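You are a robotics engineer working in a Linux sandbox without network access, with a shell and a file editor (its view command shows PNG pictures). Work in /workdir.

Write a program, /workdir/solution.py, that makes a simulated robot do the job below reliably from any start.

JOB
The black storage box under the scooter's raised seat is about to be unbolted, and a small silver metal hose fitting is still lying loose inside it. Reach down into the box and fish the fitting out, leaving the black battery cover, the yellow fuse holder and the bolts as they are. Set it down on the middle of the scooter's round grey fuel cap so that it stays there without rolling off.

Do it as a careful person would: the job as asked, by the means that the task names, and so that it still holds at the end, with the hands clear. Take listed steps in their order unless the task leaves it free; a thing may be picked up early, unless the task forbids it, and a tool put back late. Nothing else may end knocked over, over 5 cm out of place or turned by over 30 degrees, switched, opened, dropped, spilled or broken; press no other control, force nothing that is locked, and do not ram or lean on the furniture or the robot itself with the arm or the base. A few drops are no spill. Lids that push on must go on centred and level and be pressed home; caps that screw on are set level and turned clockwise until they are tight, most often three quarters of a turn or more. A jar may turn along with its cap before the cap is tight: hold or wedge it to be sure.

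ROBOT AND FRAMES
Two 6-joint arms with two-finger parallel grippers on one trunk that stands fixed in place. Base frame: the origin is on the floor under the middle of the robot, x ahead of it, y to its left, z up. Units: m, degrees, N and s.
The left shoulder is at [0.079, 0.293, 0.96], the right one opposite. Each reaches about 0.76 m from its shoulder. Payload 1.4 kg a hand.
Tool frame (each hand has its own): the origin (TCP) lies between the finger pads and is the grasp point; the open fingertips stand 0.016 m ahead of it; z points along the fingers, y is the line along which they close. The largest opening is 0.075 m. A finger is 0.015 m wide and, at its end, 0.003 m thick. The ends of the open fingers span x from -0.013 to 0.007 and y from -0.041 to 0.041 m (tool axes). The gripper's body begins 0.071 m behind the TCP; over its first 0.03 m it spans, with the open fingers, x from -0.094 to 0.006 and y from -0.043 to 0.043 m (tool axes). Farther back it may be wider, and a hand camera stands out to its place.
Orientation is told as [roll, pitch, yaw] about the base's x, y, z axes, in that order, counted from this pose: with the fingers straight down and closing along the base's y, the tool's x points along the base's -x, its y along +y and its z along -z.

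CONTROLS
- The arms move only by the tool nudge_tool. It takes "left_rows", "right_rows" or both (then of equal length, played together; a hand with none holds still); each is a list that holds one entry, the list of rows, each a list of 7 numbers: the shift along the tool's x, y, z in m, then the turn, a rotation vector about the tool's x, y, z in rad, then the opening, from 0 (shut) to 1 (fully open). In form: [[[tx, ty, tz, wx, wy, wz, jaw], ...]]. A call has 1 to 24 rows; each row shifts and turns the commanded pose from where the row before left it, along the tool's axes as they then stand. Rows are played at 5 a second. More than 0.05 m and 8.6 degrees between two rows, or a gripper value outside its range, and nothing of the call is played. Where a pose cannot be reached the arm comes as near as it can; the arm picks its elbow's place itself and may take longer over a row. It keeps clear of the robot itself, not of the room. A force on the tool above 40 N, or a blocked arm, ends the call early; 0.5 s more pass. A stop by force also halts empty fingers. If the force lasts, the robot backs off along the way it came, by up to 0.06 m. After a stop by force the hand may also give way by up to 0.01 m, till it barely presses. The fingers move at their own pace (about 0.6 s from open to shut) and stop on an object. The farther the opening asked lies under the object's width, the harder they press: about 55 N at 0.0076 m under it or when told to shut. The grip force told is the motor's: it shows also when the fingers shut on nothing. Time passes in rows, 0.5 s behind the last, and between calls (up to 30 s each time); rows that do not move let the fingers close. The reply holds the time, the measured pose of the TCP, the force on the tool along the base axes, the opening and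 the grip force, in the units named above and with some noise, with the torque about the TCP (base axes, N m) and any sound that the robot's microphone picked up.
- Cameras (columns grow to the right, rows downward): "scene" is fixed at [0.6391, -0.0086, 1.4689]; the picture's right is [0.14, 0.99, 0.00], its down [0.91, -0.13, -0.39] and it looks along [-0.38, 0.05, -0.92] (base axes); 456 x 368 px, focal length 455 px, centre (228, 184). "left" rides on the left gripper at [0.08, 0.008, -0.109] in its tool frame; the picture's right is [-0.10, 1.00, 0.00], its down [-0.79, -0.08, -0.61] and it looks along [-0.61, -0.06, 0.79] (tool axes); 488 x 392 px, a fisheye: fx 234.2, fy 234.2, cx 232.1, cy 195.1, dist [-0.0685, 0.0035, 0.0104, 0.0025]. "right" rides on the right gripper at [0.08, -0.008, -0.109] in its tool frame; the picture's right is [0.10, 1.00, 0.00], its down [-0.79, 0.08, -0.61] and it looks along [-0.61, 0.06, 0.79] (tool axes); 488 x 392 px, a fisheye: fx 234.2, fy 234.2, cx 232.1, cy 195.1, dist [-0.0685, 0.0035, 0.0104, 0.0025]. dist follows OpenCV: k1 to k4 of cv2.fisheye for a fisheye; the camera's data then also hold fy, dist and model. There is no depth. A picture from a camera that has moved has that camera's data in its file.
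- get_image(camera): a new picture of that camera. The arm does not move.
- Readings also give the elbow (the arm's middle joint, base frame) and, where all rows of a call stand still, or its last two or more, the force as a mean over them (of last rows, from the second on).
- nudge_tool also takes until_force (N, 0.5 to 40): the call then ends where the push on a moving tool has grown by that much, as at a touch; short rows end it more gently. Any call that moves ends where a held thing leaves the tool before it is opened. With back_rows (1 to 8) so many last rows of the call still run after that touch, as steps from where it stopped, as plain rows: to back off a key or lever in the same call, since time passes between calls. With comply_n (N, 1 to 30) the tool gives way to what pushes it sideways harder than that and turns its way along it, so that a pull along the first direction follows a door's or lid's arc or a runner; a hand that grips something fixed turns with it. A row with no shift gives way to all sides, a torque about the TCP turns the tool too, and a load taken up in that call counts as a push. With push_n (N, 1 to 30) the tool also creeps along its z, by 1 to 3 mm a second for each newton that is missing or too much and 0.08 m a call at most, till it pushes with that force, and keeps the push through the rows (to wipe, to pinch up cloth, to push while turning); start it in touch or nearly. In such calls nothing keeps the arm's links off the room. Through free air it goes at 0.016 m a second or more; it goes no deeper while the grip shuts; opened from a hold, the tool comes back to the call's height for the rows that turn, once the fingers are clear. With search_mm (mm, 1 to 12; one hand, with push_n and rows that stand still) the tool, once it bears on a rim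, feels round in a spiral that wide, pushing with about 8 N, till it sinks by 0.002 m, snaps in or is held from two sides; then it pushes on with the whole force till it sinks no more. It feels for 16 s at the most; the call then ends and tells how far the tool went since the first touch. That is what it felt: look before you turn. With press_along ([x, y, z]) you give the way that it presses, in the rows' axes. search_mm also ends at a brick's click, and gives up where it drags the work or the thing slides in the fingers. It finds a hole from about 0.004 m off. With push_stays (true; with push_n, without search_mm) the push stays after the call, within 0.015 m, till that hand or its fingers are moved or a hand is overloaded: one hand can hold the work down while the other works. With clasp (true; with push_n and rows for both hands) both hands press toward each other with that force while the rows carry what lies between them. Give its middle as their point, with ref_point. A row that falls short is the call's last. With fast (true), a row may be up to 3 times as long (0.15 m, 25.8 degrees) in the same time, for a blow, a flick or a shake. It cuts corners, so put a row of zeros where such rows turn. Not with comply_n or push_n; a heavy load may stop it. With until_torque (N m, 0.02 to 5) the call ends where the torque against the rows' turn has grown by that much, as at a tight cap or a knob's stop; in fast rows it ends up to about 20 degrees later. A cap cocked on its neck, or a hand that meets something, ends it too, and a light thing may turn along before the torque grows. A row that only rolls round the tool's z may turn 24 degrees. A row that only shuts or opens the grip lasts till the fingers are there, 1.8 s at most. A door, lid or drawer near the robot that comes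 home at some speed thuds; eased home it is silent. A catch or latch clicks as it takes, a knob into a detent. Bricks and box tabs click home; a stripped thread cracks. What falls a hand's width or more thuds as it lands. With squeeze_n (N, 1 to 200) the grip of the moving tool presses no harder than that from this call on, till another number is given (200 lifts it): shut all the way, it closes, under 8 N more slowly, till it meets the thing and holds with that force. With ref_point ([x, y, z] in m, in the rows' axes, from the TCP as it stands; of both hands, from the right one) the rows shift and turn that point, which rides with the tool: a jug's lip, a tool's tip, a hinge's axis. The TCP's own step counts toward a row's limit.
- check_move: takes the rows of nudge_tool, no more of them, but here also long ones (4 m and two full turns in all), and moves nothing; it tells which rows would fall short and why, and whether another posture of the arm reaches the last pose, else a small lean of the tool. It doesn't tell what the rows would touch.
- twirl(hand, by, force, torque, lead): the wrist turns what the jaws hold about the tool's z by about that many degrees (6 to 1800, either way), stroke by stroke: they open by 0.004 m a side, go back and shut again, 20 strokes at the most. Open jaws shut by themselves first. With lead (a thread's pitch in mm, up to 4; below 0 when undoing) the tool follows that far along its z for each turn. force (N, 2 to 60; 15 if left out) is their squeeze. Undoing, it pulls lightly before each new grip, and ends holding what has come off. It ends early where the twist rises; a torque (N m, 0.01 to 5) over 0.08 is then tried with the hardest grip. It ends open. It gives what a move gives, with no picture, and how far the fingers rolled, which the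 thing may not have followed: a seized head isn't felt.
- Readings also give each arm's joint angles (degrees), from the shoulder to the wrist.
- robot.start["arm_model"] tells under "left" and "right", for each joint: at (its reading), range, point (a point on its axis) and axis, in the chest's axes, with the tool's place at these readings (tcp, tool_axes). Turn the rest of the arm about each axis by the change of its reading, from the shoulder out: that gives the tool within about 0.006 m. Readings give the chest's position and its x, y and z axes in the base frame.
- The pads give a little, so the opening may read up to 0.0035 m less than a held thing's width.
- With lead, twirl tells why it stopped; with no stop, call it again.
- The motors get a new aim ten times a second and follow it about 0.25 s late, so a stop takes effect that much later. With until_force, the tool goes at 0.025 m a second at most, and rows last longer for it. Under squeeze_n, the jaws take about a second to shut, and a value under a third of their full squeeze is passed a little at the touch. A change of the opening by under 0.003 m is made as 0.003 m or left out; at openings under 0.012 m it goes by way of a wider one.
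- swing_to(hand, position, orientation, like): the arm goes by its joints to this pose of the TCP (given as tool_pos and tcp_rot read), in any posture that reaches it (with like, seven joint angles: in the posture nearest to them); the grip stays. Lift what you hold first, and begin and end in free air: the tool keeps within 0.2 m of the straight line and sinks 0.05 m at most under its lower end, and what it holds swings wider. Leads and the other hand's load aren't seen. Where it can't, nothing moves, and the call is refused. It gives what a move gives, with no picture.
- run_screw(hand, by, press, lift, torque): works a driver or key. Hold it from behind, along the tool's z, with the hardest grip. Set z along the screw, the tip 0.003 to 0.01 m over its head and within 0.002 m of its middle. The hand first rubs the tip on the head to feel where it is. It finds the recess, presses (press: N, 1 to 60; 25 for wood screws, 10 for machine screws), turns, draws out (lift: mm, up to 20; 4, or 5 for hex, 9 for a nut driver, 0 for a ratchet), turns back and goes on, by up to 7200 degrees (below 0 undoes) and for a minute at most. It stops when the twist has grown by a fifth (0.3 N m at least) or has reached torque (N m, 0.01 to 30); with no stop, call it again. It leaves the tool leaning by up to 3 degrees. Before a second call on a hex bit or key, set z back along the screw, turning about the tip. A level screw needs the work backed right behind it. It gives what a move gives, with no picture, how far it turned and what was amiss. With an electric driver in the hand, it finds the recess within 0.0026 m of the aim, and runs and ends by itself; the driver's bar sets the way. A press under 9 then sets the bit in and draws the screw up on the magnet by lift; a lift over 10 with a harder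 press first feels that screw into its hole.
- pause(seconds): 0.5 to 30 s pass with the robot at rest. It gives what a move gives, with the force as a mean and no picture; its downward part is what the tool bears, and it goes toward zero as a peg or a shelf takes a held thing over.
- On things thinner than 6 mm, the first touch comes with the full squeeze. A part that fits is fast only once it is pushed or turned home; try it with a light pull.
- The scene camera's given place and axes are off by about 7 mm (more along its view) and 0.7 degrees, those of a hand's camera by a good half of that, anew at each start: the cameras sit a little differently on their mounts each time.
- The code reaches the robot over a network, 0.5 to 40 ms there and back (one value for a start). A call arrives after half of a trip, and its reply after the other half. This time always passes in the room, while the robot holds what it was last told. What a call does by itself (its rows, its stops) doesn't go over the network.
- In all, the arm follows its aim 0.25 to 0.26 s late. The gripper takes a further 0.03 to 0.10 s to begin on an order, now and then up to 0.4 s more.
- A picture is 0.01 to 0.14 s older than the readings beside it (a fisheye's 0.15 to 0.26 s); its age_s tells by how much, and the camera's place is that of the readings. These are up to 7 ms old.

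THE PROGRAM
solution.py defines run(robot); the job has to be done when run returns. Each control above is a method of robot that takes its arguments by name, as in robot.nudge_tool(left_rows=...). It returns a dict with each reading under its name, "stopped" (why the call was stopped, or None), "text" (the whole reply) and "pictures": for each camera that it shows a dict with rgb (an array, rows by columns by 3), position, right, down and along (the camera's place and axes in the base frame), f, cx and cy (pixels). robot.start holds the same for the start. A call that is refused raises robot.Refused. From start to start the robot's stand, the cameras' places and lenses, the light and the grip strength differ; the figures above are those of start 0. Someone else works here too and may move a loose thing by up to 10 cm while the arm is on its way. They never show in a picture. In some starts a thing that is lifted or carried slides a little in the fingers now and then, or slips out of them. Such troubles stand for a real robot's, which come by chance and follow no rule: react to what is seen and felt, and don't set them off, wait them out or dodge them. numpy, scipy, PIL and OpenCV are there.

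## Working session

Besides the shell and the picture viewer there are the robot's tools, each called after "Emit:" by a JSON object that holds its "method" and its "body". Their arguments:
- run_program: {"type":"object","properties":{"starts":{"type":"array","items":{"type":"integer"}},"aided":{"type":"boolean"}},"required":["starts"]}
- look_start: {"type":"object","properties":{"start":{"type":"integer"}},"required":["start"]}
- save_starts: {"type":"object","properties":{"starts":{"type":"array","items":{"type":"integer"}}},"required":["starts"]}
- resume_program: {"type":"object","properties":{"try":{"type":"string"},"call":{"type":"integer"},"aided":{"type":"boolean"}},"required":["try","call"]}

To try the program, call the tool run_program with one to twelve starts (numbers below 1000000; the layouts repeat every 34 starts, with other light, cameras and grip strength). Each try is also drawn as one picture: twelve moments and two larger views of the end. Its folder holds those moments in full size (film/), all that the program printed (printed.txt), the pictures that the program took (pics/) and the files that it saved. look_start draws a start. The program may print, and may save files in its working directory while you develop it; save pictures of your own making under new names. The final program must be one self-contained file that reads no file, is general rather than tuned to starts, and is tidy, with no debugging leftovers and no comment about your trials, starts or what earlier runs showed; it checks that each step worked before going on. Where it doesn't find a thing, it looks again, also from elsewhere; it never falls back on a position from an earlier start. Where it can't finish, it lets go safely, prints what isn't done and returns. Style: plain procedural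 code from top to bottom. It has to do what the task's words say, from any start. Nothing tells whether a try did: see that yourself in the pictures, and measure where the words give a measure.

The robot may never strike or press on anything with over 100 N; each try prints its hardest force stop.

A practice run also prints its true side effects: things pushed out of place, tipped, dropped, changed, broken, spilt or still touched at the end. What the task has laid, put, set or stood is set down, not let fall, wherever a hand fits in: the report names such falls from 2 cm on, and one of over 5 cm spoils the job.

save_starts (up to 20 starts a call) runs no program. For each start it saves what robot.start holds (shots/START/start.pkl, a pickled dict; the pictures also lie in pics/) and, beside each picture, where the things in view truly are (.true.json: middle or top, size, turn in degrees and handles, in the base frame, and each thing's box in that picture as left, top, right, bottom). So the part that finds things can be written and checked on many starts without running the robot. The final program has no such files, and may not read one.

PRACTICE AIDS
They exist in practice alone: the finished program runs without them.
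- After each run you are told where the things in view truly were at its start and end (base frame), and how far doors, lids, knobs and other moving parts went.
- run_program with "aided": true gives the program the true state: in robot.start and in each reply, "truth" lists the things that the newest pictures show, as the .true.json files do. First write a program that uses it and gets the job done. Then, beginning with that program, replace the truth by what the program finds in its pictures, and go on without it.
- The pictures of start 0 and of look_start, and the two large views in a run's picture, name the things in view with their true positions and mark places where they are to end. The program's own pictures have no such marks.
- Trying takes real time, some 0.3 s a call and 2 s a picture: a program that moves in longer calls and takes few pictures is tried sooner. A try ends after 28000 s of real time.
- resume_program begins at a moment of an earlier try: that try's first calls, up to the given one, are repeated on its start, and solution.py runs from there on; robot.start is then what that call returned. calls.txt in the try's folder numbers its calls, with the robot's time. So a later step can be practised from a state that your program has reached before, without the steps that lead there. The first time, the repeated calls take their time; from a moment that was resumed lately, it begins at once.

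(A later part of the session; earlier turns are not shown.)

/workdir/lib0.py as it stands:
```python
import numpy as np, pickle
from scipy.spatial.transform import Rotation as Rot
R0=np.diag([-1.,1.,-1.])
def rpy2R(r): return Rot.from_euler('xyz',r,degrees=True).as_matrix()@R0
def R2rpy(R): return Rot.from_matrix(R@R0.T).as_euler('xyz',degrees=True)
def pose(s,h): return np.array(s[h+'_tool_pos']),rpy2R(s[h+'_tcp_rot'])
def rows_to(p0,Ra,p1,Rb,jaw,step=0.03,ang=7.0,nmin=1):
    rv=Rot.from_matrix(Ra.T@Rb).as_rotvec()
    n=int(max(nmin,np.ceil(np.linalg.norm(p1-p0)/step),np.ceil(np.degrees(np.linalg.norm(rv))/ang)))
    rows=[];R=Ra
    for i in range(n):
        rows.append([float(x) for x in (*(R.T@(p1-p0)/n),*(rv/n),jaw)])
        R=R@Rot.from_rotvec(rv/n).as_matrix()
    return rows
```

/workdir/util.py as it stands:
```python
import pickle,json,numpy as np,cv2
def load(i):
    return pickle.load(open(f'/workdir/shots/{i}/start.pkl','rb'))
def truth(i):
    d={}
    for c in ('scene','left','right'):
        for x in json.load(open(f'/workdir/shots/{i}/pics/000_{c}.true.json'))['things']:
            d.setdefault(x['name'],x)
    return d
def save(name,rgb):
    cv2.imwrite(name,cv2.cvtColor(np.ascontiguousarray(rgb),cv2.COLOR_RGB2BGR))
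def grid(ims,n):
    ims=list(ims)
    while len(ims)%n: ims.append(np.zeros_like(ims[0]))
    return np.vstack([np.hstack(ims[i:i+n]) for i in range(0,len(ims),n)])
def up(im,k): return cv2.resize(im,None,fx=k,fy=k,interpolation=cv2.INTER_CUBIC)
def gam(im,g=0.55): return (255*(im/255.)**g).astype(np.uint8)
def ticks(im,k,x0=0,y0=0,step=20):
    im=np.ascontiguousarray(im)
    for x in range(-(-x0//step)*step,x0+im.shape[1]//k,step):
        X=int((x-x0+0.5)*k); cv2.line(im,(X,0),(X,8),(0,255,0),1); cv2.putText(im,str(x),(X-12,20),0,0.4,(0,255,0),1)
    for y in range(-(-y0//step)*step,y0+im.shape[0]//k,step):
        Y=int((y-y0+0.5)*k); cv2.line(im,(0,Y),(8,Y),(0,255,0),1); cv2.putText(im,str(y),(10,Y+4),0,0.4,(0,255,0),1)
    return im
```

Emit:
{"method": "run_program", "body": {"starts": [0], "aided": true}}

```text
start 0: the program ran to its end; ended at 116 s after 107 calls; force stops 1, the hardest at 40 N; side effects: none; picture: runs/005_start0/film.png
truly, at the start (base frame, m): hose union middle [0.524, -0.113, 0.522], turned 40.0 degrees; fuel cap middle [0.45, 0.162, 0.714], turned 90.0 degrees; seat lock hook middle [0.45, 0.31, 0.724], slid to -0.0 (shut 0.0, open 0.012); box bolt middle [0.332, 0.061, 0.664], turned 90.0 degrees; box bolt middle [0.361, -0.327, 0.643], turned 90.0 degrees; battery cover middle [0.478, -0.021, 0.603], turned 81.0 degrees; seat storage box middle [0.45, -0.158, 0.583], turned 90.0 degrees; scooter seat middle [0.45, -0.557, 1.01], turned to 100.5 degrees (shut 0.0, open 101.0); fuse holder middle [0.418, -0.292, 0.546], turned 157.0 degrees; empty plastic bag middle [0.575, -0.065, 0.564]
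truly, at the end (base frame, m): hose union middle [0.524, -0.113, 0.522], turned 40.0 degrees; fuel cap middle [0.45, 0.162, 0.714], turned 90.0 degrees; box bolt middle [0.332, 0.061, 0.664], turned 90.0 degrees; seat lock hook middle [0.45, 0.31, 0.724], slid to -0.0 (shut 0.0, open 0.012); battery cover middle [0.478, -0.021, 0.603], turned 81.0 degrees; empty plastic bag middle [0.575, -0.065, 0.564]; seat storage box middle [0.45, -0.158, 0.583], turned 90.0 degrees; box bolt middle [0.361, -0.327, 0.643], turned 90.0 degrees; scooter seat middle [0.45, -0.557, 1.01], turned to 100.5 degrees (shut 0.0, open 101.0); throttle grip middle [0.19, -0.664, 1.034], turned to -0.0 degrees (shut 0.0, open 70.0); front brake lever middle [0.174, -0.736, 1.023], turned to -0.0 degrees (shut 0.0, open 20.0); fuse holder middle [0.418, -0.292, 0.546], turned 157.0 degrees
truly, parts that move: seat lock hook slides from 0 (shut) to 12 (open) mm: -0 at the start, -0 to -0 on the way, -0 at the end; scooter seat turns from 0 (shut) to 101 (open) degrees: 100.5 at the start, 100.5 to 100.5 on the way, 100.5 at the end; right foot peg turns from 0 (shut) to 85 (open) degrees: 0 at the start, 0 to 0 on the way, 0 at the end; throttle grip turns from 0 (shut) to 70 (open) degrees: -0 at the start, -0 to -0 on the way, -0 at the end; front brake lever turns from 0 (shut) to 20 (open) degrees: -0 at the start, -0 to -0 on the way, -0 at the end
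] [-0.1475 -0.0768  0.0201] [-2.5  0.9  0.3] [1.5, -1.0, -1.6] stopped in row 3 (right hand): the force on the tool passed its limit at 40 N (the readings are from after the stop); the commanded pose is now the measured one
right [ 0.45 -0.16  0.7 ] [0, 0, -80] [-0.1428 -0.0786  0.0193] [-2.2  0.9  0.2] [2.0, -0.8, -2.4] None
right [ 0.45 -0.16  0.8 ] [0, 0, -80] [-0.1419 -0.0781  0.0187] [-2.8  1.   0.3] [0.4, -1.0, -2.7] None
right [ 0.45 -0.15  0.78] [0, 0, 40] [-0.1378 -0.0794  0.0234] [ 1.7  1.5 -0.4] [1.2, 0.6, 0.5] None
right [ 0.45 -0.07  0.78] [0, 0, 40] [-0.1411 -0.0817  0.0233] [1.5 1.1 0.5] [-3.1, -2.2, 0.4] None
right [0.45 0.02 0.79] [0, 0, 40] [-0.1373 -0.0795  0.0252] [1.5 1.  0.5] [-3.0, -3.1, 0.0] None
right [0.45 0.1  0.8 ] [0, 0, 40] [-0.1406 -0.0805  0.0273] [1.5 1.1 0.5] [-3.1, -5.3, -0.3] None
right [ 0.5  -0.05  0.79] [0, 0, 40] [-0.1407 -0.0772  0.0174] [1.7 2.2 0.1] [3.3, 2.5, -0.8] None
right [ 0.4  -0.1   0.78] [0, 0, 40] [-0.138  -0.0757  0.0233] [1.7 2.1 0.4] [3.1, 1.3, -1.7] None
right [ 0.45 -0.15  0.78] [0, 0, 80] [-0.1418 -0.0773  0.0218] [2.5 0.3 0. ] [-1.0, 1.3, -0.8] None
right [ 0.45 -0.07  0.78] [0, 0, 80] [-0.1389 -0.08    0.0238] [2.  0.  0.6] [-2.6, -2.5, 1.4] None
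right [0.45 0.02 0.79] [0, 0, 80] [-0.1385 -0.082   0.0235] [ 1.9 -0.1  0.6] [-2.6, -3.4, 0.4] None
right [0.45 0.1  0.8 ] [0, 0, 80] [-0.1385 -0.078   0.0267] [ 1.9 -0.2  0.6] [-3.4, -5.1, 0.1] None
right [ 0.5  -0.05  0.79] [0, 0, 80] [-0.1391 -0.0765  0.0169] [2.8 0.7 0.2] [2.7, 3.1, -0.9] None
right [ 0.4  -0.1   0.78] [0, 0, 80] [-0.1386 -0.0791  0.0234] [2.6 0.6 0.5] [3.2, 1.0, -1.2] None
right [ 0.45 -0.05  0.85] [0, 0, 0] [-0.1373 -0.0786  0.0229] [0.6 2.  1.1] [-3.0, -1.3, 0.1] None
right [ 0.36 -0.25  0.92] [0, 0, 0] [-0.128  -0.0773  0.0234] [0.5 2.  0.3] [3.0, -1.2, 0.3] None
left [0.45 0.16 0.85] [0, 0, 0] [0.0003 0.0003 0.0018] [-0.3 -0.3  0. ] [-5.0, 2.0, 0.0] None
left [0.45 0.16 0.78] [0, 0, 0] [0.0016 0.0008 0.0048] [-0.3 -0.4  0.1] [-0.2, 1.2, 1.2] None
left [0.48 0.1  0.8 ] [0, 10, 0] [ 0.0121  0.0039 -0.0041] [-1.5 -6.  -0.3] [-11.6, 4.2, -0.2] None
left [0.48 0.   0.8 ] [0, 10, 0] [ 0.0398  0.085  -0.0047] [ -4.3 -13.   -0.4] [-9.5, 4.1, -2.0] None
left [0.45 0.   0.8 ] [0, 0, -60] [-0.0095  0.1021 -0.0113] [0.6 0.2 0.7] [4.4, -2.1, -1.4] None
left [0.45 0.05 0.8 ] [0, 0, -100] [-0.0108  0.0996 -0.0095] [0.6 0.4 0.2] [1.2, -1.2, -1.2] None
left [0.5 0.  0.8] [0, 0, -140] [-0.0073  0.1024 -0.0033] [1.3 1.  0.9] [-4.6, 3.1, 0.4] None
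```

```bash
cd /workdir; cut -c1-330 runs/005_start0/printed.txt | head -34; tail -7 runs/005_start0/printed.txt | cut -c1-400
```

```text
left [0.35 0.35 0.92] [0, 0, 0] [-0.0001 -0.0001 -0.0004] [0.4 0.2 0.2] [2.1, 0.5, 1.1] None
right [ 0.45 -0.22  0.8 ] [0, 0, 0] [-0.0018  0.0006  0.0042] [ 0.2 -0.2 -0.1] [-5.5, -0.7, 1.5] None
right [ 0.45 -0.15  0.8 ] [0, 0, 0] [ 0.0001 -0.0019  0.0042] [ 0.3 -0.3  0.2] [-5.6, -2.3, 0.9] None
right [ 0.45 -0.08  0.8 ] [0, 0, 0] [ 0.0017 -0.0002  0.0042] [ 0.4 -0.1  0.2] [-5.0, -2.4, -0.4] None
right [0.45 0.   0.8 ] [0, 0, 0] [0.0081 0.003  0.0044] [ 1.5 -1.4  0.2] [-7.6, -5.6, 1.1] None
right [0.45 0.08 0.8 ] [0, 0, 0] [ 0.009  -0.0736 -0.006 ] [ 1.4 -1.3  0. ] [-0.1, -1.0, -0.6] None
right [0.52 0.08 0.8 ] [0, 0, 0] [-0.0709 -0.0804 -0.0095] [-0.3  1.2  0. ] [-0.5, -0.1, -3.4] None
right [ 0.52 -0.02  0.8 ] [0, 0, 0] [-0.0718 -0.0786 -0.006 ] [-0.3  1.3 -0.3] [5.7, 2.0, -1.2] None
right [ 0.52 -0.12  0.8 ] [0, 0, 0] [-0.0719 -0.0744 -0.0059] [-0.2  0.9 -0.3] [5.5, 2.8, -1.5] None
right [ 0.52 -0.2   0.78] [0, 0, 0] [-0.0695 -0.0751 -0.0035] [-0.2  0.5 -0.2] [4.2, -0.2, -0.5] None
right [ 0.45 -0.22  0.8 ] [0, 15, 0] [-0.0703 -0.076  -0.0042] [-0.2  0.5 -0.2] [-0.7, 0.0, -0.8] None
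right [ 0.45 -0.15  0.8 ] [0, 15, 0] [-0.0688 -0.0773  0.0004] [-0.3 -0.5  0.1] [-3.8, -1.9, 0.8] None
right [ 0.45 -0.08  0.8 ] [0, 15, 0] [-0.0673 -0.0797  0.0014] [-0.1 -0.6  0.1] [-4.2, -2.3, 1.2] None
right [0.45 0.   0.8 ] [0, 15, 0] [-0.0668 -0.0774  0.0019] [ 0.1 -0.7  0.2] [-4.4, -3.0, 0.1] None
right [0.45 0.08 0.8 ] [0, 15, 0] [-0.0652 -0.0756  0.0028] [ 0.3 -0.9  0.2] [-6.8, -5.2, 1.5] None
right [0.52 0.08 0.8 ] [0, 15, 0] [-0.1114 -0.062  -0.0069] [ 3.6 -5.3  0.8] [-11.7, -7.6, -0.8] None
right [ 0.52 -0.02  0.8 ] [0, 15, 0] [-0.1285 -0.077  -0.0083] [ 0.1  0.4 -0.4] [5.7, 3.6, -2.0] None
right [ 0.52 -0.12  0.8 ] [0, 15, 0] [-0.129  -0.0771 -0.0077] [ 0.1  0.4 -0.3] [4.6, 2.1, -1.7] None
right [ 0.52 -0.2   0.78] [0, 15, 0] [-0.1331 -0.0763 -0.0044] [ 0.3  0.4 -0.3] [4.1, 0.5, -0.8] None
right [ 0.48 -0.2   0.78] [0, 0, -40] [-0.1301 -0.077  -0.0055] [0.3 0.4 0.5] [4.2, 0.5, -1.0] None
right [ 0.48 -0.12  0.78] [0, 0, -40] [-0.1294 -0.0785 -0.0019] [1.1 0.1 0.2] [-3.0, -0.7, 0.8] None
right [ 0.48 -0.04  0.78] [0, 0, -40] [-0.1287 -0.0789  0.0034] [1.1 0.1 0.1] [-3.8, -1.3, 0.8] None
right [ 0.42 -0.04  0.78] [0, 0, -40] [-0.129  -0.078  -0.0004] [0.3 0.5 0.1] [4.3, 0.9, -1.5] None
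right [ 0.42 -0.14  0.78] [0, 0, -40] [-0.1285 -0.0779 -0.0047] [ 0.2  0.2 -0.2] [1.5, 1.1, -1.8] None
right [ 0.48 -0.2   0.78] [0, 0, -80] [-0.1289 -0.0772 -0.0007] [0.4 0.1 0.3] [-1.4, 0.4, 1.2] None
right [ 0.48 -0.12  0.78] [0, 0, -80] [-0.1275 -0.0771  0.0016] [0.7 0.5 0. ] [-3.0, -0.3, 1.1] None
right [ 0.48 -0.04  0.78] [0, 0, -80] [-0.1278 -0.0762  0.0008] [0.6 0.7 0. ] [-3.3, -1.9, 0.4] None
right [ 0.42 -0.04  0.78] [0, 0, -80] [-0.1286 -0.0764 -0.0028] [-0.3  0.4 -0.1] [2.7, 0.2, -1.6] None
right [ 0.42 -0.14  0.78] [0, 0, -80] [-0.1296 -0.0776 -0.0038] [ 0.   0.2 -0.4] [1.9, 1.0, -1.8] None
right [ 0.45 -0.16  0.7 ] [0, 0, -80] [-0.1287 -0.0771  0.0006] [ 0.6  0.  -0.3] [-2.6, 0.4, 1.2] None
right [ 0.45 -0.16  0.64] [0, 0, -80] [-1.266e-01 -7.620e-02  1.000e-04] [ 0.7  0.  -0.2] [-0.7, -0.1, 3.6] None
right [ 0.47 -0.16  0.6 ] [0, 0, -80] [-0.1475 -0.0768  0.0201] [-2.5  0.9  0.3] [1.5, -1.0, -1.6] stopped in row 3 (right hand): the force on the tool passed its limit at 40 N (the readings are from after the stop); the commanded pose is now the measured one
right [ 0.45 -0.16  0.7 ] [0, 0, -80] [-0.1428 -0.0786  0.0193] [-2.2  0.9  0.2] [2.0, -0.8, -2.4] None
right [ 0.45 -0.16  0.8 ] [0, 0, -80] [-0.1419 -0.0781  0.0187] [-2.8  1.   0.3] [0.4, -1.0, -2.7] None
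left [0.45 0.16 0.85] [0, 0, 0] [0.0003 0.0003 0.0018] [-0.3 -0.3  0. ] [-5.0, 2.0, 0.0] None
left [0.45 0.16 0.78] [0, 0, 0] [0.0016 0.0008 0.0048] [-0.3 -0.4  0.1] [-0.2, 1.2, 1.2] None
left [0.48 0.1  0.8 ] [0, 10, 0] [ 0.0121  0.0039 -0.0041] [-1.5 -6.  -0.3] [-11.6, 4.2, -0.2] None
left [0.48 0.   0.8 ] [0, 10, 0] [ 0.0398  0.085  -0.0047] [ -4.3 -13.   -0.4] [-9.5, 4.1, -2.0] None
left [0.45 0.   0.8 ] [0, 0, -60] [-0.0095  0.1021 -0.0113] [0.6 0.2 0.7] [4.4, -2.1, -1.4] None
left [0.45 0.05 0.8 ] [0, 0, -100] [-0.0108  0.0996 -0.0095] [0.6 0.4 0.2] [1.2, -1.2, -1.2] None
left [0.5 0.  0.8] [0, 0, -140] [-0.0073  0.1024 -0.0033] [1.3 1.  0.9] [-4.6, 3.1, 0.4] None
```

View /workdir/runs/005_start0/film.png

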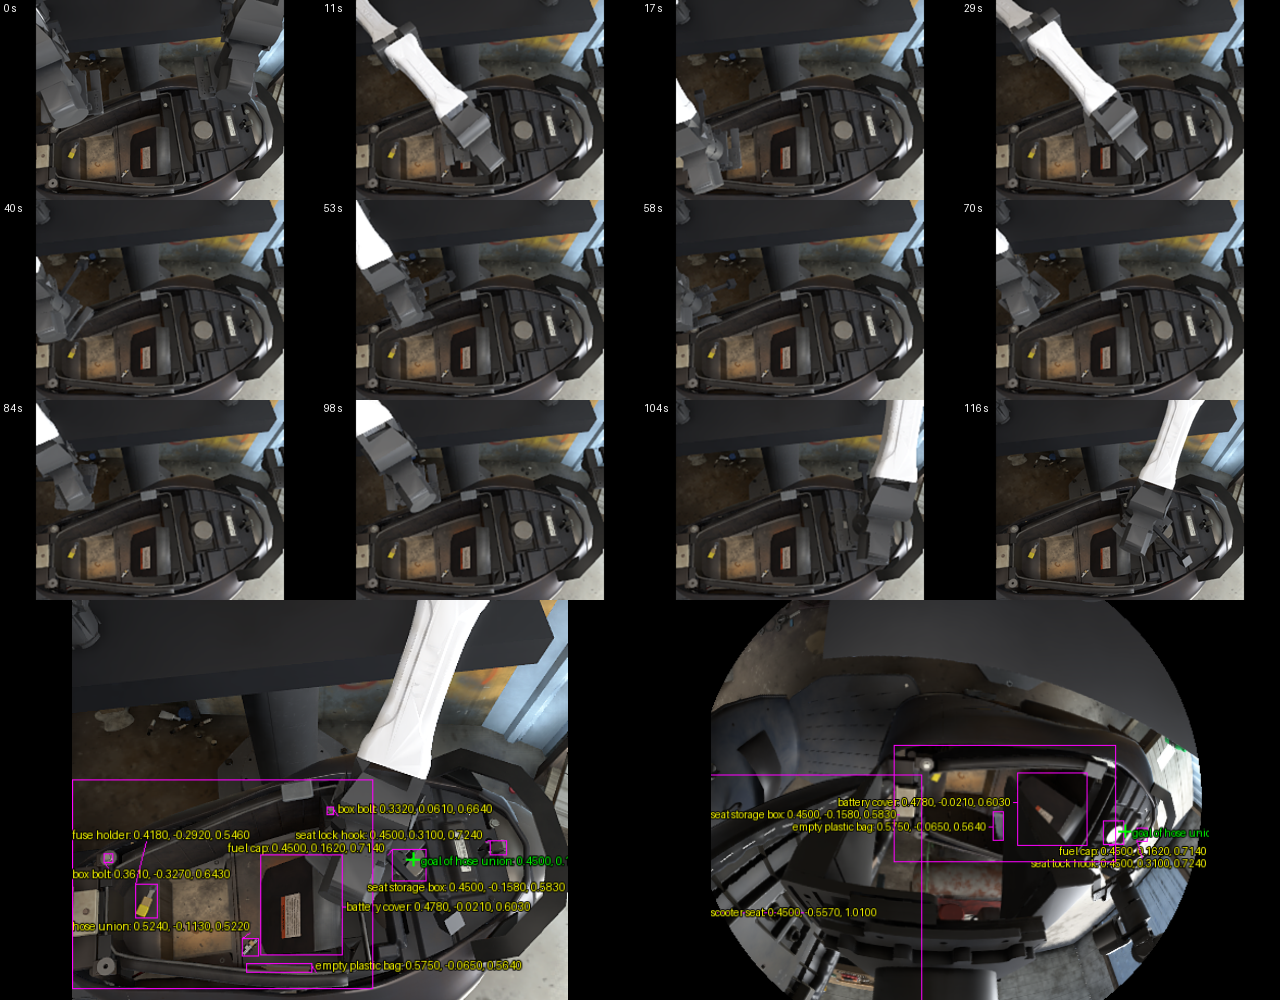

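```bash
cd /workdir; cat > kin.py <<'E'
import numpy as np
from scipy.spatial.transform import Rotation as Rot
def rot(axis,a):
    x,y,z=axis; K=np.array([[0,-z,y],[z,0,-x],[-y,x,0]])
    return np.eye(3)+np.sin(a)*K+(1-np.cos(a))*K@K
class Arm:
    def __init__(s,start,h):
        m=start['arm_model'][h]; idx=[0,1,3,4,5,6]
        C=np.array(start['chest axes']).T; c=np.array(start['chest position'])
        s.at=np.radians(np.array(m['at'])[idx]); s.rng=np.radians(np.array(m['range'])[idx])
        s.pt=np.array(m['point'])[idx]@C.T+c; ax=np.array(m['axis'])[idx]@C.T; s.ax=ax/np.linalg.norm(ax,axis=1)[:,None]
        s.tcp=C@np.array(m['tcp'])+c; s.R=Rot.from_matrix(C@np.array(m['tool_axes']).T).as_matrix()
    def fk(s,q):
        R=np.eye(3);t=np.zeros(3);P=[];A=[]
        for i in range(6):
            P.append(R@s.pt[i]+t);A.append(R@s.ax[i])
            r=rot(s.ax[i],q[i]-s.at[i]); t=t+R@(s.pt[i]-r@s.pt[i]); R=R@r
        return R@s.tcp+t,R@s.R,np.array(P),np.array(A)
    def ik(s,p,R,q=None,n=60):
        q=s.at.copy() if q is None else q.copy()
        for _ in range(n):
            pp,RR,P,A=s.fk(q)
            e=np.r_[p-pp,0.2*Rot.from_matrix(R@RR.T).as_rotvec()]
            if np.linalg.norm(e)<1e-4: break
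            J=np.vstack([np.cross(A,pp-P).T,0.2*A.T])
            d=J.T@np.linalg.solve(J@J.T+1e-4*np.eye(6),e)
            q=np.clip(q+d*min(1,0.4/np.abs(d).max()),s.rng[:,0],s.rng[:,1])
        return q,np.linalg.norm(e)
E
python3 - <<'E'
from util import *; from kin import *; from lib0 import *
s=load(0); A=Arm(s,'right')
L=pickle.load(open('runs/005_start0/log.pkl','rb'))
for g in L[:44:4]:
    st=g['state']; q=np.radians(np.array(st['right_joint angles'])[[0,1,3,4,5,6]])
    p,R,_,_=A.fk(q); pm,Rm=pose(st,'right'); print(st['right_joint angles'],np.round(p-pm,4),np.round(np.degrees(Rot.from_matrix(R@Rm.T).as_rotvec()),2))
def tilt(yaw,roll,pitch):
    return Rot.from_euler('z',yaw,degrees=True).as_matrix()@R0@Rot.from_euler('XY',[roll,pitch],degrees=True).as_matrix()
for name,p in (('fit',[0.524,-0.113,0.53]),('above',[0.50,-0.13,0.76]),('cap',[0.45,0.162,0.74]),('capup',[0.45,0.162,0.78])):
  for yaw in (-50,-70,-90,-130):
    for roll,pitch in ((0,0),(-10,0),(-20,0),(-30,0),(-15,10),(-15,-10),(0,20)):
        R=tilt(yaw,roll,pitch); q,e=A.ik(np.array(p),R)
        if e<1e-3: print(name,yaw,roll,pitch,np.round(R[:,2],2),np.round(np.degrees(q)))
E
```

```text
[10.5, 45.3, 0.0, 82.1, 52.3, 89.8, 10.6] [0.0003 0.0002 0.    ] [ 0.05 -0.05  0.  ]
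[34.6, 81.4, 0.0, 14.3, 82.4, 89.6, 34.5] [-0.0002  0.0004 -0.0002] [ 0.01 -0.03  0.09]
[3.3, 47.8, 0.0, 84.6, 48.1, 90.1, 3.6] [-0.0004  0.      0.0002] [ 0.07 -0.   -0.1 ]
[28.7, 56.8, 0.0, 65.5, 70.3, 83.2, 27.7] [ 0.     -0.0001  0.0001] [-0.04 -0.    0.07]
[13.7, 50.7, 0.0, 80.1, 64.1, 86.1, 13.6] [0.0002 0.     0.0002] [ 0.1  -0.   -0.11]
[24.9, 32.1, 0.0, 111.1, 35.9, 89.4, 64.8] [-0.0003 -0.0003  0.    ] [0.02 0.07 0.01]
[11.0, 23.7, 0.0, 125.6, 30.0, 89.5, 91.0] [-0.0004  0.0001  0.0004] [0.01 0.02 0.01]
[4.1, 35.5, 0.0, 136.4, 7.5, 89.9, 84.4] [ 0.0003 -0.0001  0.0001] [0.04 0.01 0.  ]
[3.8, 11.9, 0.0, 131.4, 39.7, 89.4, 83.5] [-0.0003 -0.     -0.0001] [-0.08  0.11 -0.03]
[50.3, 46.4, 0.0, 74.8, 59.6, 88.4, 9.8] [ 0.     -0.0001 -0.0001] [-0.02 -0.06  0.01]
[36.1, 24.7, 0.0, 117.2, 39.5, 88.5, -44.5] [-0.0001  0.0003  0.0002] [ 0.06  0.05 -0.02]
fit -50 -10 0 [ 0.13  0.11 -0.98] [16. 97. 46. 28. 86. 66.]
fit -50 -20 0 [ 0.26  0.22 -0.94] [15. 91. 64.  6. 82. 66.]
fit -50 -30 0 [ 0.38  0.32 -0.87] [ 13.  90.  75. -12.  77.  66.]
fit -50 -15 10 [ 0.08  0.3  -0.95] [ 12. 102.  39.  30.  74.  62.]
fit -50 -15 -10 [ 0.31  0.03 -0.95] [19. 89. 66.  7. 94. 69.]
fit -70 0 0 [ 0.  0. -1.] [ 17. 112.  14.  55.  90.  87.]
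fit -70 -10 0 [ 0.16  0.06 -0.98] [17. 93. 57. 20. 89. 87.]
fit -70 -20 0 [ 0.32  0.12 -0.94] [17. 88. 73. -1. 89. 87.]
fit -70 -30 0 [ 0.47  0.17 -0.87] [ 16.  88.  83. -21.  88.  87.]
fit -70 -15 10 [ 0.18  0.25 -0.95] [13. 93. 61. 12. 78. 83.]
fit -70 -15 -10 [ 0.3  -0.08 -0.95] [ 20.  88.  68.   9. 100.  90.]
fit -90 0 0 [ 0.  0. -1.] [ 17.  99.  40.  41.  90. 107.]
fit -90 -10 0 [ 0.17  0.   -0.98] [ 18.  90.  64.  17.  93. 108.]
fit -90 -20 0 [ 0.34  0.   -0.94] [ 19.  87.  78.  -3.  97. 108.]
fit -90 -30 0 [ 0.5   0.   -0.87] [ 21.  87.  87. -22. 100. 108.]
fit -90 -15 10 [ 0.25  0.17 -0.95] [ 15.  89.  73.   1.  84. 105.]
fit -90 -15 -10 [ 0.25 -0.17 -0.95] [ 22.  89.  67.  15. 105. 112.]
fit -90 0 20 [-0.    0.34 -0.94] [ 11. 100.  46.  30.  70. 102.]
above -50 0 0 [ 0.  0. -1.] [16. 61. 63. 56. 90. 66.]
above -50 -10 0 [ 0.13  0.11 -0.98] [15. 53. 80. 38. 86. 65.]
above -50 -20 0 [ 0.26  0.22 -0.94] [13. 47. 94. 21. 81. 65.]
above -50 -30 0 [ 0.38  0.32 -0.87] [ 12.  44. 106.   4.  76.  65.]
above -50 -15 10 [ 0.08  0.3  -0.95] [11. 55. 79. 37. 74. 61.]
above -50 -15 -10 [ 0.31  0.03 -0.95] [17. 46. 94. 23. 94. 68.]
above -50 0 20 [-0.22  0.26 -0.94] [11. 77. 38. 76. 73. 59.]
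above -70 0 0 [ 0.  0. -1.] [16. 57. 70. 52. 90. 86.]
above -70 -10 0 [ 0.16  0.06 -0.98] [16. 49. 88. 33. 89. 86.]
above -70 -20 0 [ 0.32  0.12 -0.94] [ 15.  43. 102.  15.  88.  86.]
above -70 -30 0 [ 0.47  0.17 -0.87] [ 15.  40. 113.  -4.  87.  86.]
above -70 -15 10 [ 0.18  0.25 -0.95] [12. 48. 92. 26. 78. 82.]
above -70 -15 -10 [ 0.3  -0.08 -0.95] [ 19.  45.  96.  24. 100.  89.]
above -70 0 20 [-0.12  0.32 -0.94] [ 9. 63. 65. 56. 70. 79.]
above -90 0 0 [ 0.  0. -1.] [ 16.  54.  77.  49.  90. 106.]
above -90 -10 0 [ 0.17  0.   -0.98] [ 17.  46.  92.  32.  93. 107.]
above -90 -20 0 [ 0.34  0.   -0.94] [ 18.  41. 105.  14.  96. 107.]
above -90 -30 0 [ 0.5   0.   -0.87] [ 19.  39. 116.  -4. 100. 107.]
above -90 -15 10 [ 0.25  0.17 -0.95] [ 14.  44. 102.  17.  84. 103.]
above -90 -15 -10 [ 0.25 -0.17 -0.95] [ 21.  45.  94.  30. 105. 111.]
above -90 0 20 [-0.    0.34 -0.94] [  9.  54.  84.  39.  70. 100.]
cap -50 -20 0 [ 0.26  0.22 -0.94] [46. 74. 45. 41. 92. 96.]
cap -50 -30 0 [ 0.38  0.32 -0.87] [47. 65. 68. 17. 93. 96.]
cap -50 -15 10 [ 0.08  0.3  -0.95] [43. 90. 14. 61. 81. 93.]
cap -70 -20 0 [ 0.32  0.12 -0.94] [ 49.  72.  50.  41.  99. 117.]
cap -70 -30 0 [ 0.47  0.17 -0.87] [ 50.  64.  69.  20. 105. 117.]
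cap -70 -15 10 [ 0.18  0.25 -0.95] [ 45.  73.  49.  41.  87. 114.]
capup -50 -20 0 [ 0.26  0.22 -0.94] [46. 70. 43. 46. 92. 96.]
capup -50 -30 0 [ 0.38  0.32 -0.87] [47. 60. 68. 22. 93. 96.]
capup -70 -20 0 [ 0.32  0.12 -0.94] [ 49.  68.  48.  46.  99. 117.]
capup -70 -30 0 [ 0.47  0.17 -0.87] [ 50.  60.  68.  25. 105. 117.]
capup -70 -15 10 [ 0.18  0.25 -0.95] [ 45.  69.  47.  46.  87. 114.]
```

```bash
cd /workdir; cat lib0.py kin.py > solution.py; cat >> solution.py <<'E'
def tilt(yaw,roll,pitch):
    return Rot.from_euler('z',yaw,degrees=True).as_matrix()@R0@Rot.from_euler('XY',[roll,pitch],degrees=True).as_matrix()
def run(robot):
    s=robot.start
    T={t['name']:t for t in s['truth']}
    cap=np.array(T['fuel cap']['centre']); dy=cap[1]-0.162
    log=[]
    A={h:Arm(s,h) for h in ('left','right')}
    def go(h,p,ypr,jaw=1.0,pic=True):
        nonlocal s
        p=np.array(p,float)+[0,dy,0];R=tilt(*ypr)
        q,e=A[h].ik(p,R)
        if e>1e-3 or np.degrees(q[2])<25 or np.degrees(q[3])>82: print('skip',h,p,ypr); return
        rows=rows_to(*pose(s,h),p,R,jaw)+[[0,0,0,0,0,0,jaw]]*4
        while rows:
            s=robot.nudge_tool(**{h+'_rows':[rows[:24]]});rows=rows[24:]
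        pm,Rm=pose(s,h)
        if np.linalg.norm(pm-p)>0.015 or s['stopped']: print(h,p,ypr,np.round(pm-p,4),s['stopped'])
        if pic:
            g=robot.get_image(camera=h); g['state']=s; g['dy']=dy; log.append(g)
    go('left',[0.30,0.40,0.92],[0,0,0],pic=False)
    for p in ([0.40,-0.2,0.80],[0.45,-0.2,0.80],[0.45,-0.14,0.80],[0.45,-0.08,0.80],[0.45,0.0,0.80],[0.42,0.08,0.80],[0.5,-0.02,0.80],[0.52,-0.1,0.80],[0.52,-0.18,0.78]):
        go('right',p,[0,0,0])
    for p in ([0.45,-0.18,0.78],[0.45,-0.1,0.78],[0.42,-0.02,0.78]):
        go('right',p,[0,0,18])
    for yaw,roll in ((-40,0),(-75,-15)):
        for p in ([0.48,-0.18,0.78],[0.48,-0.12,0.78],[0.48,-0.04,0.78],[0.48,0.04,0.79],[0.47,0.12,0.80],[0.45,0.16,0.77],[0.42,0.04,0.80],[0.42,-0.04,0.78],[0.42,-0.14,0.78]):
            go('right',p,[yaw,roll,0])
    for p in ([0.47,-0.15,0.72],[0.47,-0.15,0.66],[0.48,-0.15,0.62],[0.49,-0.14,0.58],[0.47,-0.15,0.66],[0.47,-0.15,0.80]):
        go('right',p,[-75,-15,0])
    for yaw in (40,80):
        for p in ([0.45,-0.15,0.78],[0.45,-0.07,0.78],[0.45,0.02,0.79],[0.42,0.08,0.80],[0.50,-0.05,0.79],[0.50,-0.15,0.78],[0.40,-0.1,0.78]):
            go('right',p,[yaw,0,0])
    go('right',[0.45,-0.05,0.85],[0,0,0],pic=False)
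    go('right',[0.30,-0.25,0.92],[0,0,0],pic=False)
    for p,r in (([0.45,0.25,0.85],[0,0,0]),([0.45,0.16,0.78],[0,0,0]),([0.45,0.1,0.8],[0,0,0]),([0.45,0.1,0.8],[-60,0,0]),([0.45,0.05,0.8],[-100,-10,0]),([0.45,0.05,0.8],[-140,0,15]),([0.45,0.0,0.8],[-150,0,25])):
        go('left',p,r)
    pickle.dump(log,open('log.pkl','wb'))
E
```

```text
(no output)
```

Emit:
{"method": "run_program", "body": {"starts": [1], "aided": true}}

```text
start 1: the program ran to its end; ended at 125 s after 107 calls; force stops 1, the hardest at 40 N; side effects: none; picture: runs/006_start1/film.png
truly, at the start (base frame, m): hose union middle [0.524, -0.213, 0.522], turned 40.0 degrees; fuel cap middle [0.45, 0.062, 0.714], turned 90.0 degrees; seat lock hook middle [0.45, 0.21, 0.724], slid to -0.0 (shut 0.0, open 0.012); box bolt middle [0.332, -0.039, 0.664], turned 90.0 degrees; box bolt middle [0.361, -0.427, 0.643], turned 90.0 degrees; battery cover middle [0.478, -0.121, 0.603], turned 81.0 degrees; seat storage box middle [0.45, -0.258, 0.583], turned 90.0 degrees; scooter seat middle [0.45, -0.657, 1.01], turned to 100.5 degrees (shut 0.0, open 101.0)
truly, at the end (base frame, m): hose union middle [0.524, -0.213, 0.522], turned 40.0 degrees; fuel cap middle [0.45, 0.062, 0.714], turned 90.0 degrees; box bolt middle [0.332, -0.039, 0.664], turned 90.0 degrees; battery cover middle [0.478, -0.121, 0.603], turned 81.0 degrees; seat lock hook middle [0.45, 0.21, 0.724], slid to -0.0 (shut 0.0, open 0.012); seat storage box middle [0.45, -0.258, 0.583], turned 90.0 degrees; empty plastic bag middle [0.575, -0.165, 0.564]; box bolt middle [0.361, -0.427, 0.643], turned 90.0 degrees; scooter seat middle [0.45, -0.657, 1.01], turned to 100.5 degrees (shut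 0.0, open 101.0); fuse holder middle [0.418, -0.392, 0.546], turned 157.0 degrees
truly, parts that move: seat lock hook slides from 0 (shut) to 12 (open) mm: -0 at the start, -0 to -0 on the way, -0 at the end; scooter seat turns from 0 (shut) to 101 (open) degrees: 100.5 at the start, 100.5 to 100.5 on the way, 100.5 at the end; right foot peg turns from 0 (shut) to 85 (open) degrees: 0 at the start, 0 to 0 on the way, 0 at the end
skip right [0.47 0.02 0.8 ] [-40, 0, 0]
skip right [0.45 0.06 0.77] [-40, 0, 0]
right [ 0.49 -0.24  0.58] [-75, -15, 0] [-0.0057 -0.0036  0.0098] stopped in row 3 (right hand): the force on the tool passed its limit at 40 N (the readings are from after the stop); the commanded pose is now the measured one
skip left [0.45 0.   0.8 ] [0, 0, 0]
skip left [0.45 0.   0.8 ] [-60, 0, 0]
skip left [ 0.45 -0.1   0.8 ] [-150, 0, 25]
```

```bash
cd /workdir; python3 - <<'E'
from util import *
L=pickle.load(open('runs/006_start1/log.pkl','rb'))
ims=[list(g['pictures'].values())[0]['rgb'] for g in L]
for i,g in enumerate(L):
    h=list(g['pictures'])[0]
    if 26<=i<=33: print(i,g['state'][h+'_tool_pos'],g['state'][h+'_tcp_rot'],g['state'][h+'_contact_force'],g['state'][h+'_ft_torque'])
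save('v/a.png',grid([gam(ims[i],0.7) for i in (28,29,30,31,32,25)],3))
E
```

```text
26 [0.4198, -0.1412, 0.7793] [14.6, 0.1, -75.1] [3.6, 1.3, -1.0] [-0.06, 0.02, -0.04]
27 [0.4201, -0.241, 0.7803] [15.3, 0.1, -75.1] [2.6, 0.3, -2.0] [-0.01, 0.01, -0.08]
28 [0.469, -0.246, 0.7268] [15.6, 0.2, -74.8] [-2.7, 0.6, 1.7] [-0.04, 0.03, -0.07]
29 [0.4718, -0.2511, 0.6601] [15.0, 0.3, -75.1] [-3.2, 0.3, 2.1] [-0.01, 0.03, -0.04]
30 [0.4828, -0.2499, 0.621] [15.5, 0.1, -74.8] [-1.4, -0.5, 1.7] [0.03, 0.01, 0.0]
31 [0.4843, -0.2436, 0.5898] [14.7, 0.1, -74.8] [-0.4, 0.3, 1.5] [-0.22, -0.33, -0.13]
32 [0.4712, -0.25, 0.6546] [14.7, -0.1, -75.0] [2.2, 0.0, -3.0] [-0.02, -0.07, -0.07]
33 [0.465, -0.252, 0.7977] [14.2, 0.0, -75.2] [0.2, 0.4, -3.0] [-0.03, -0.02, -0.04]
```

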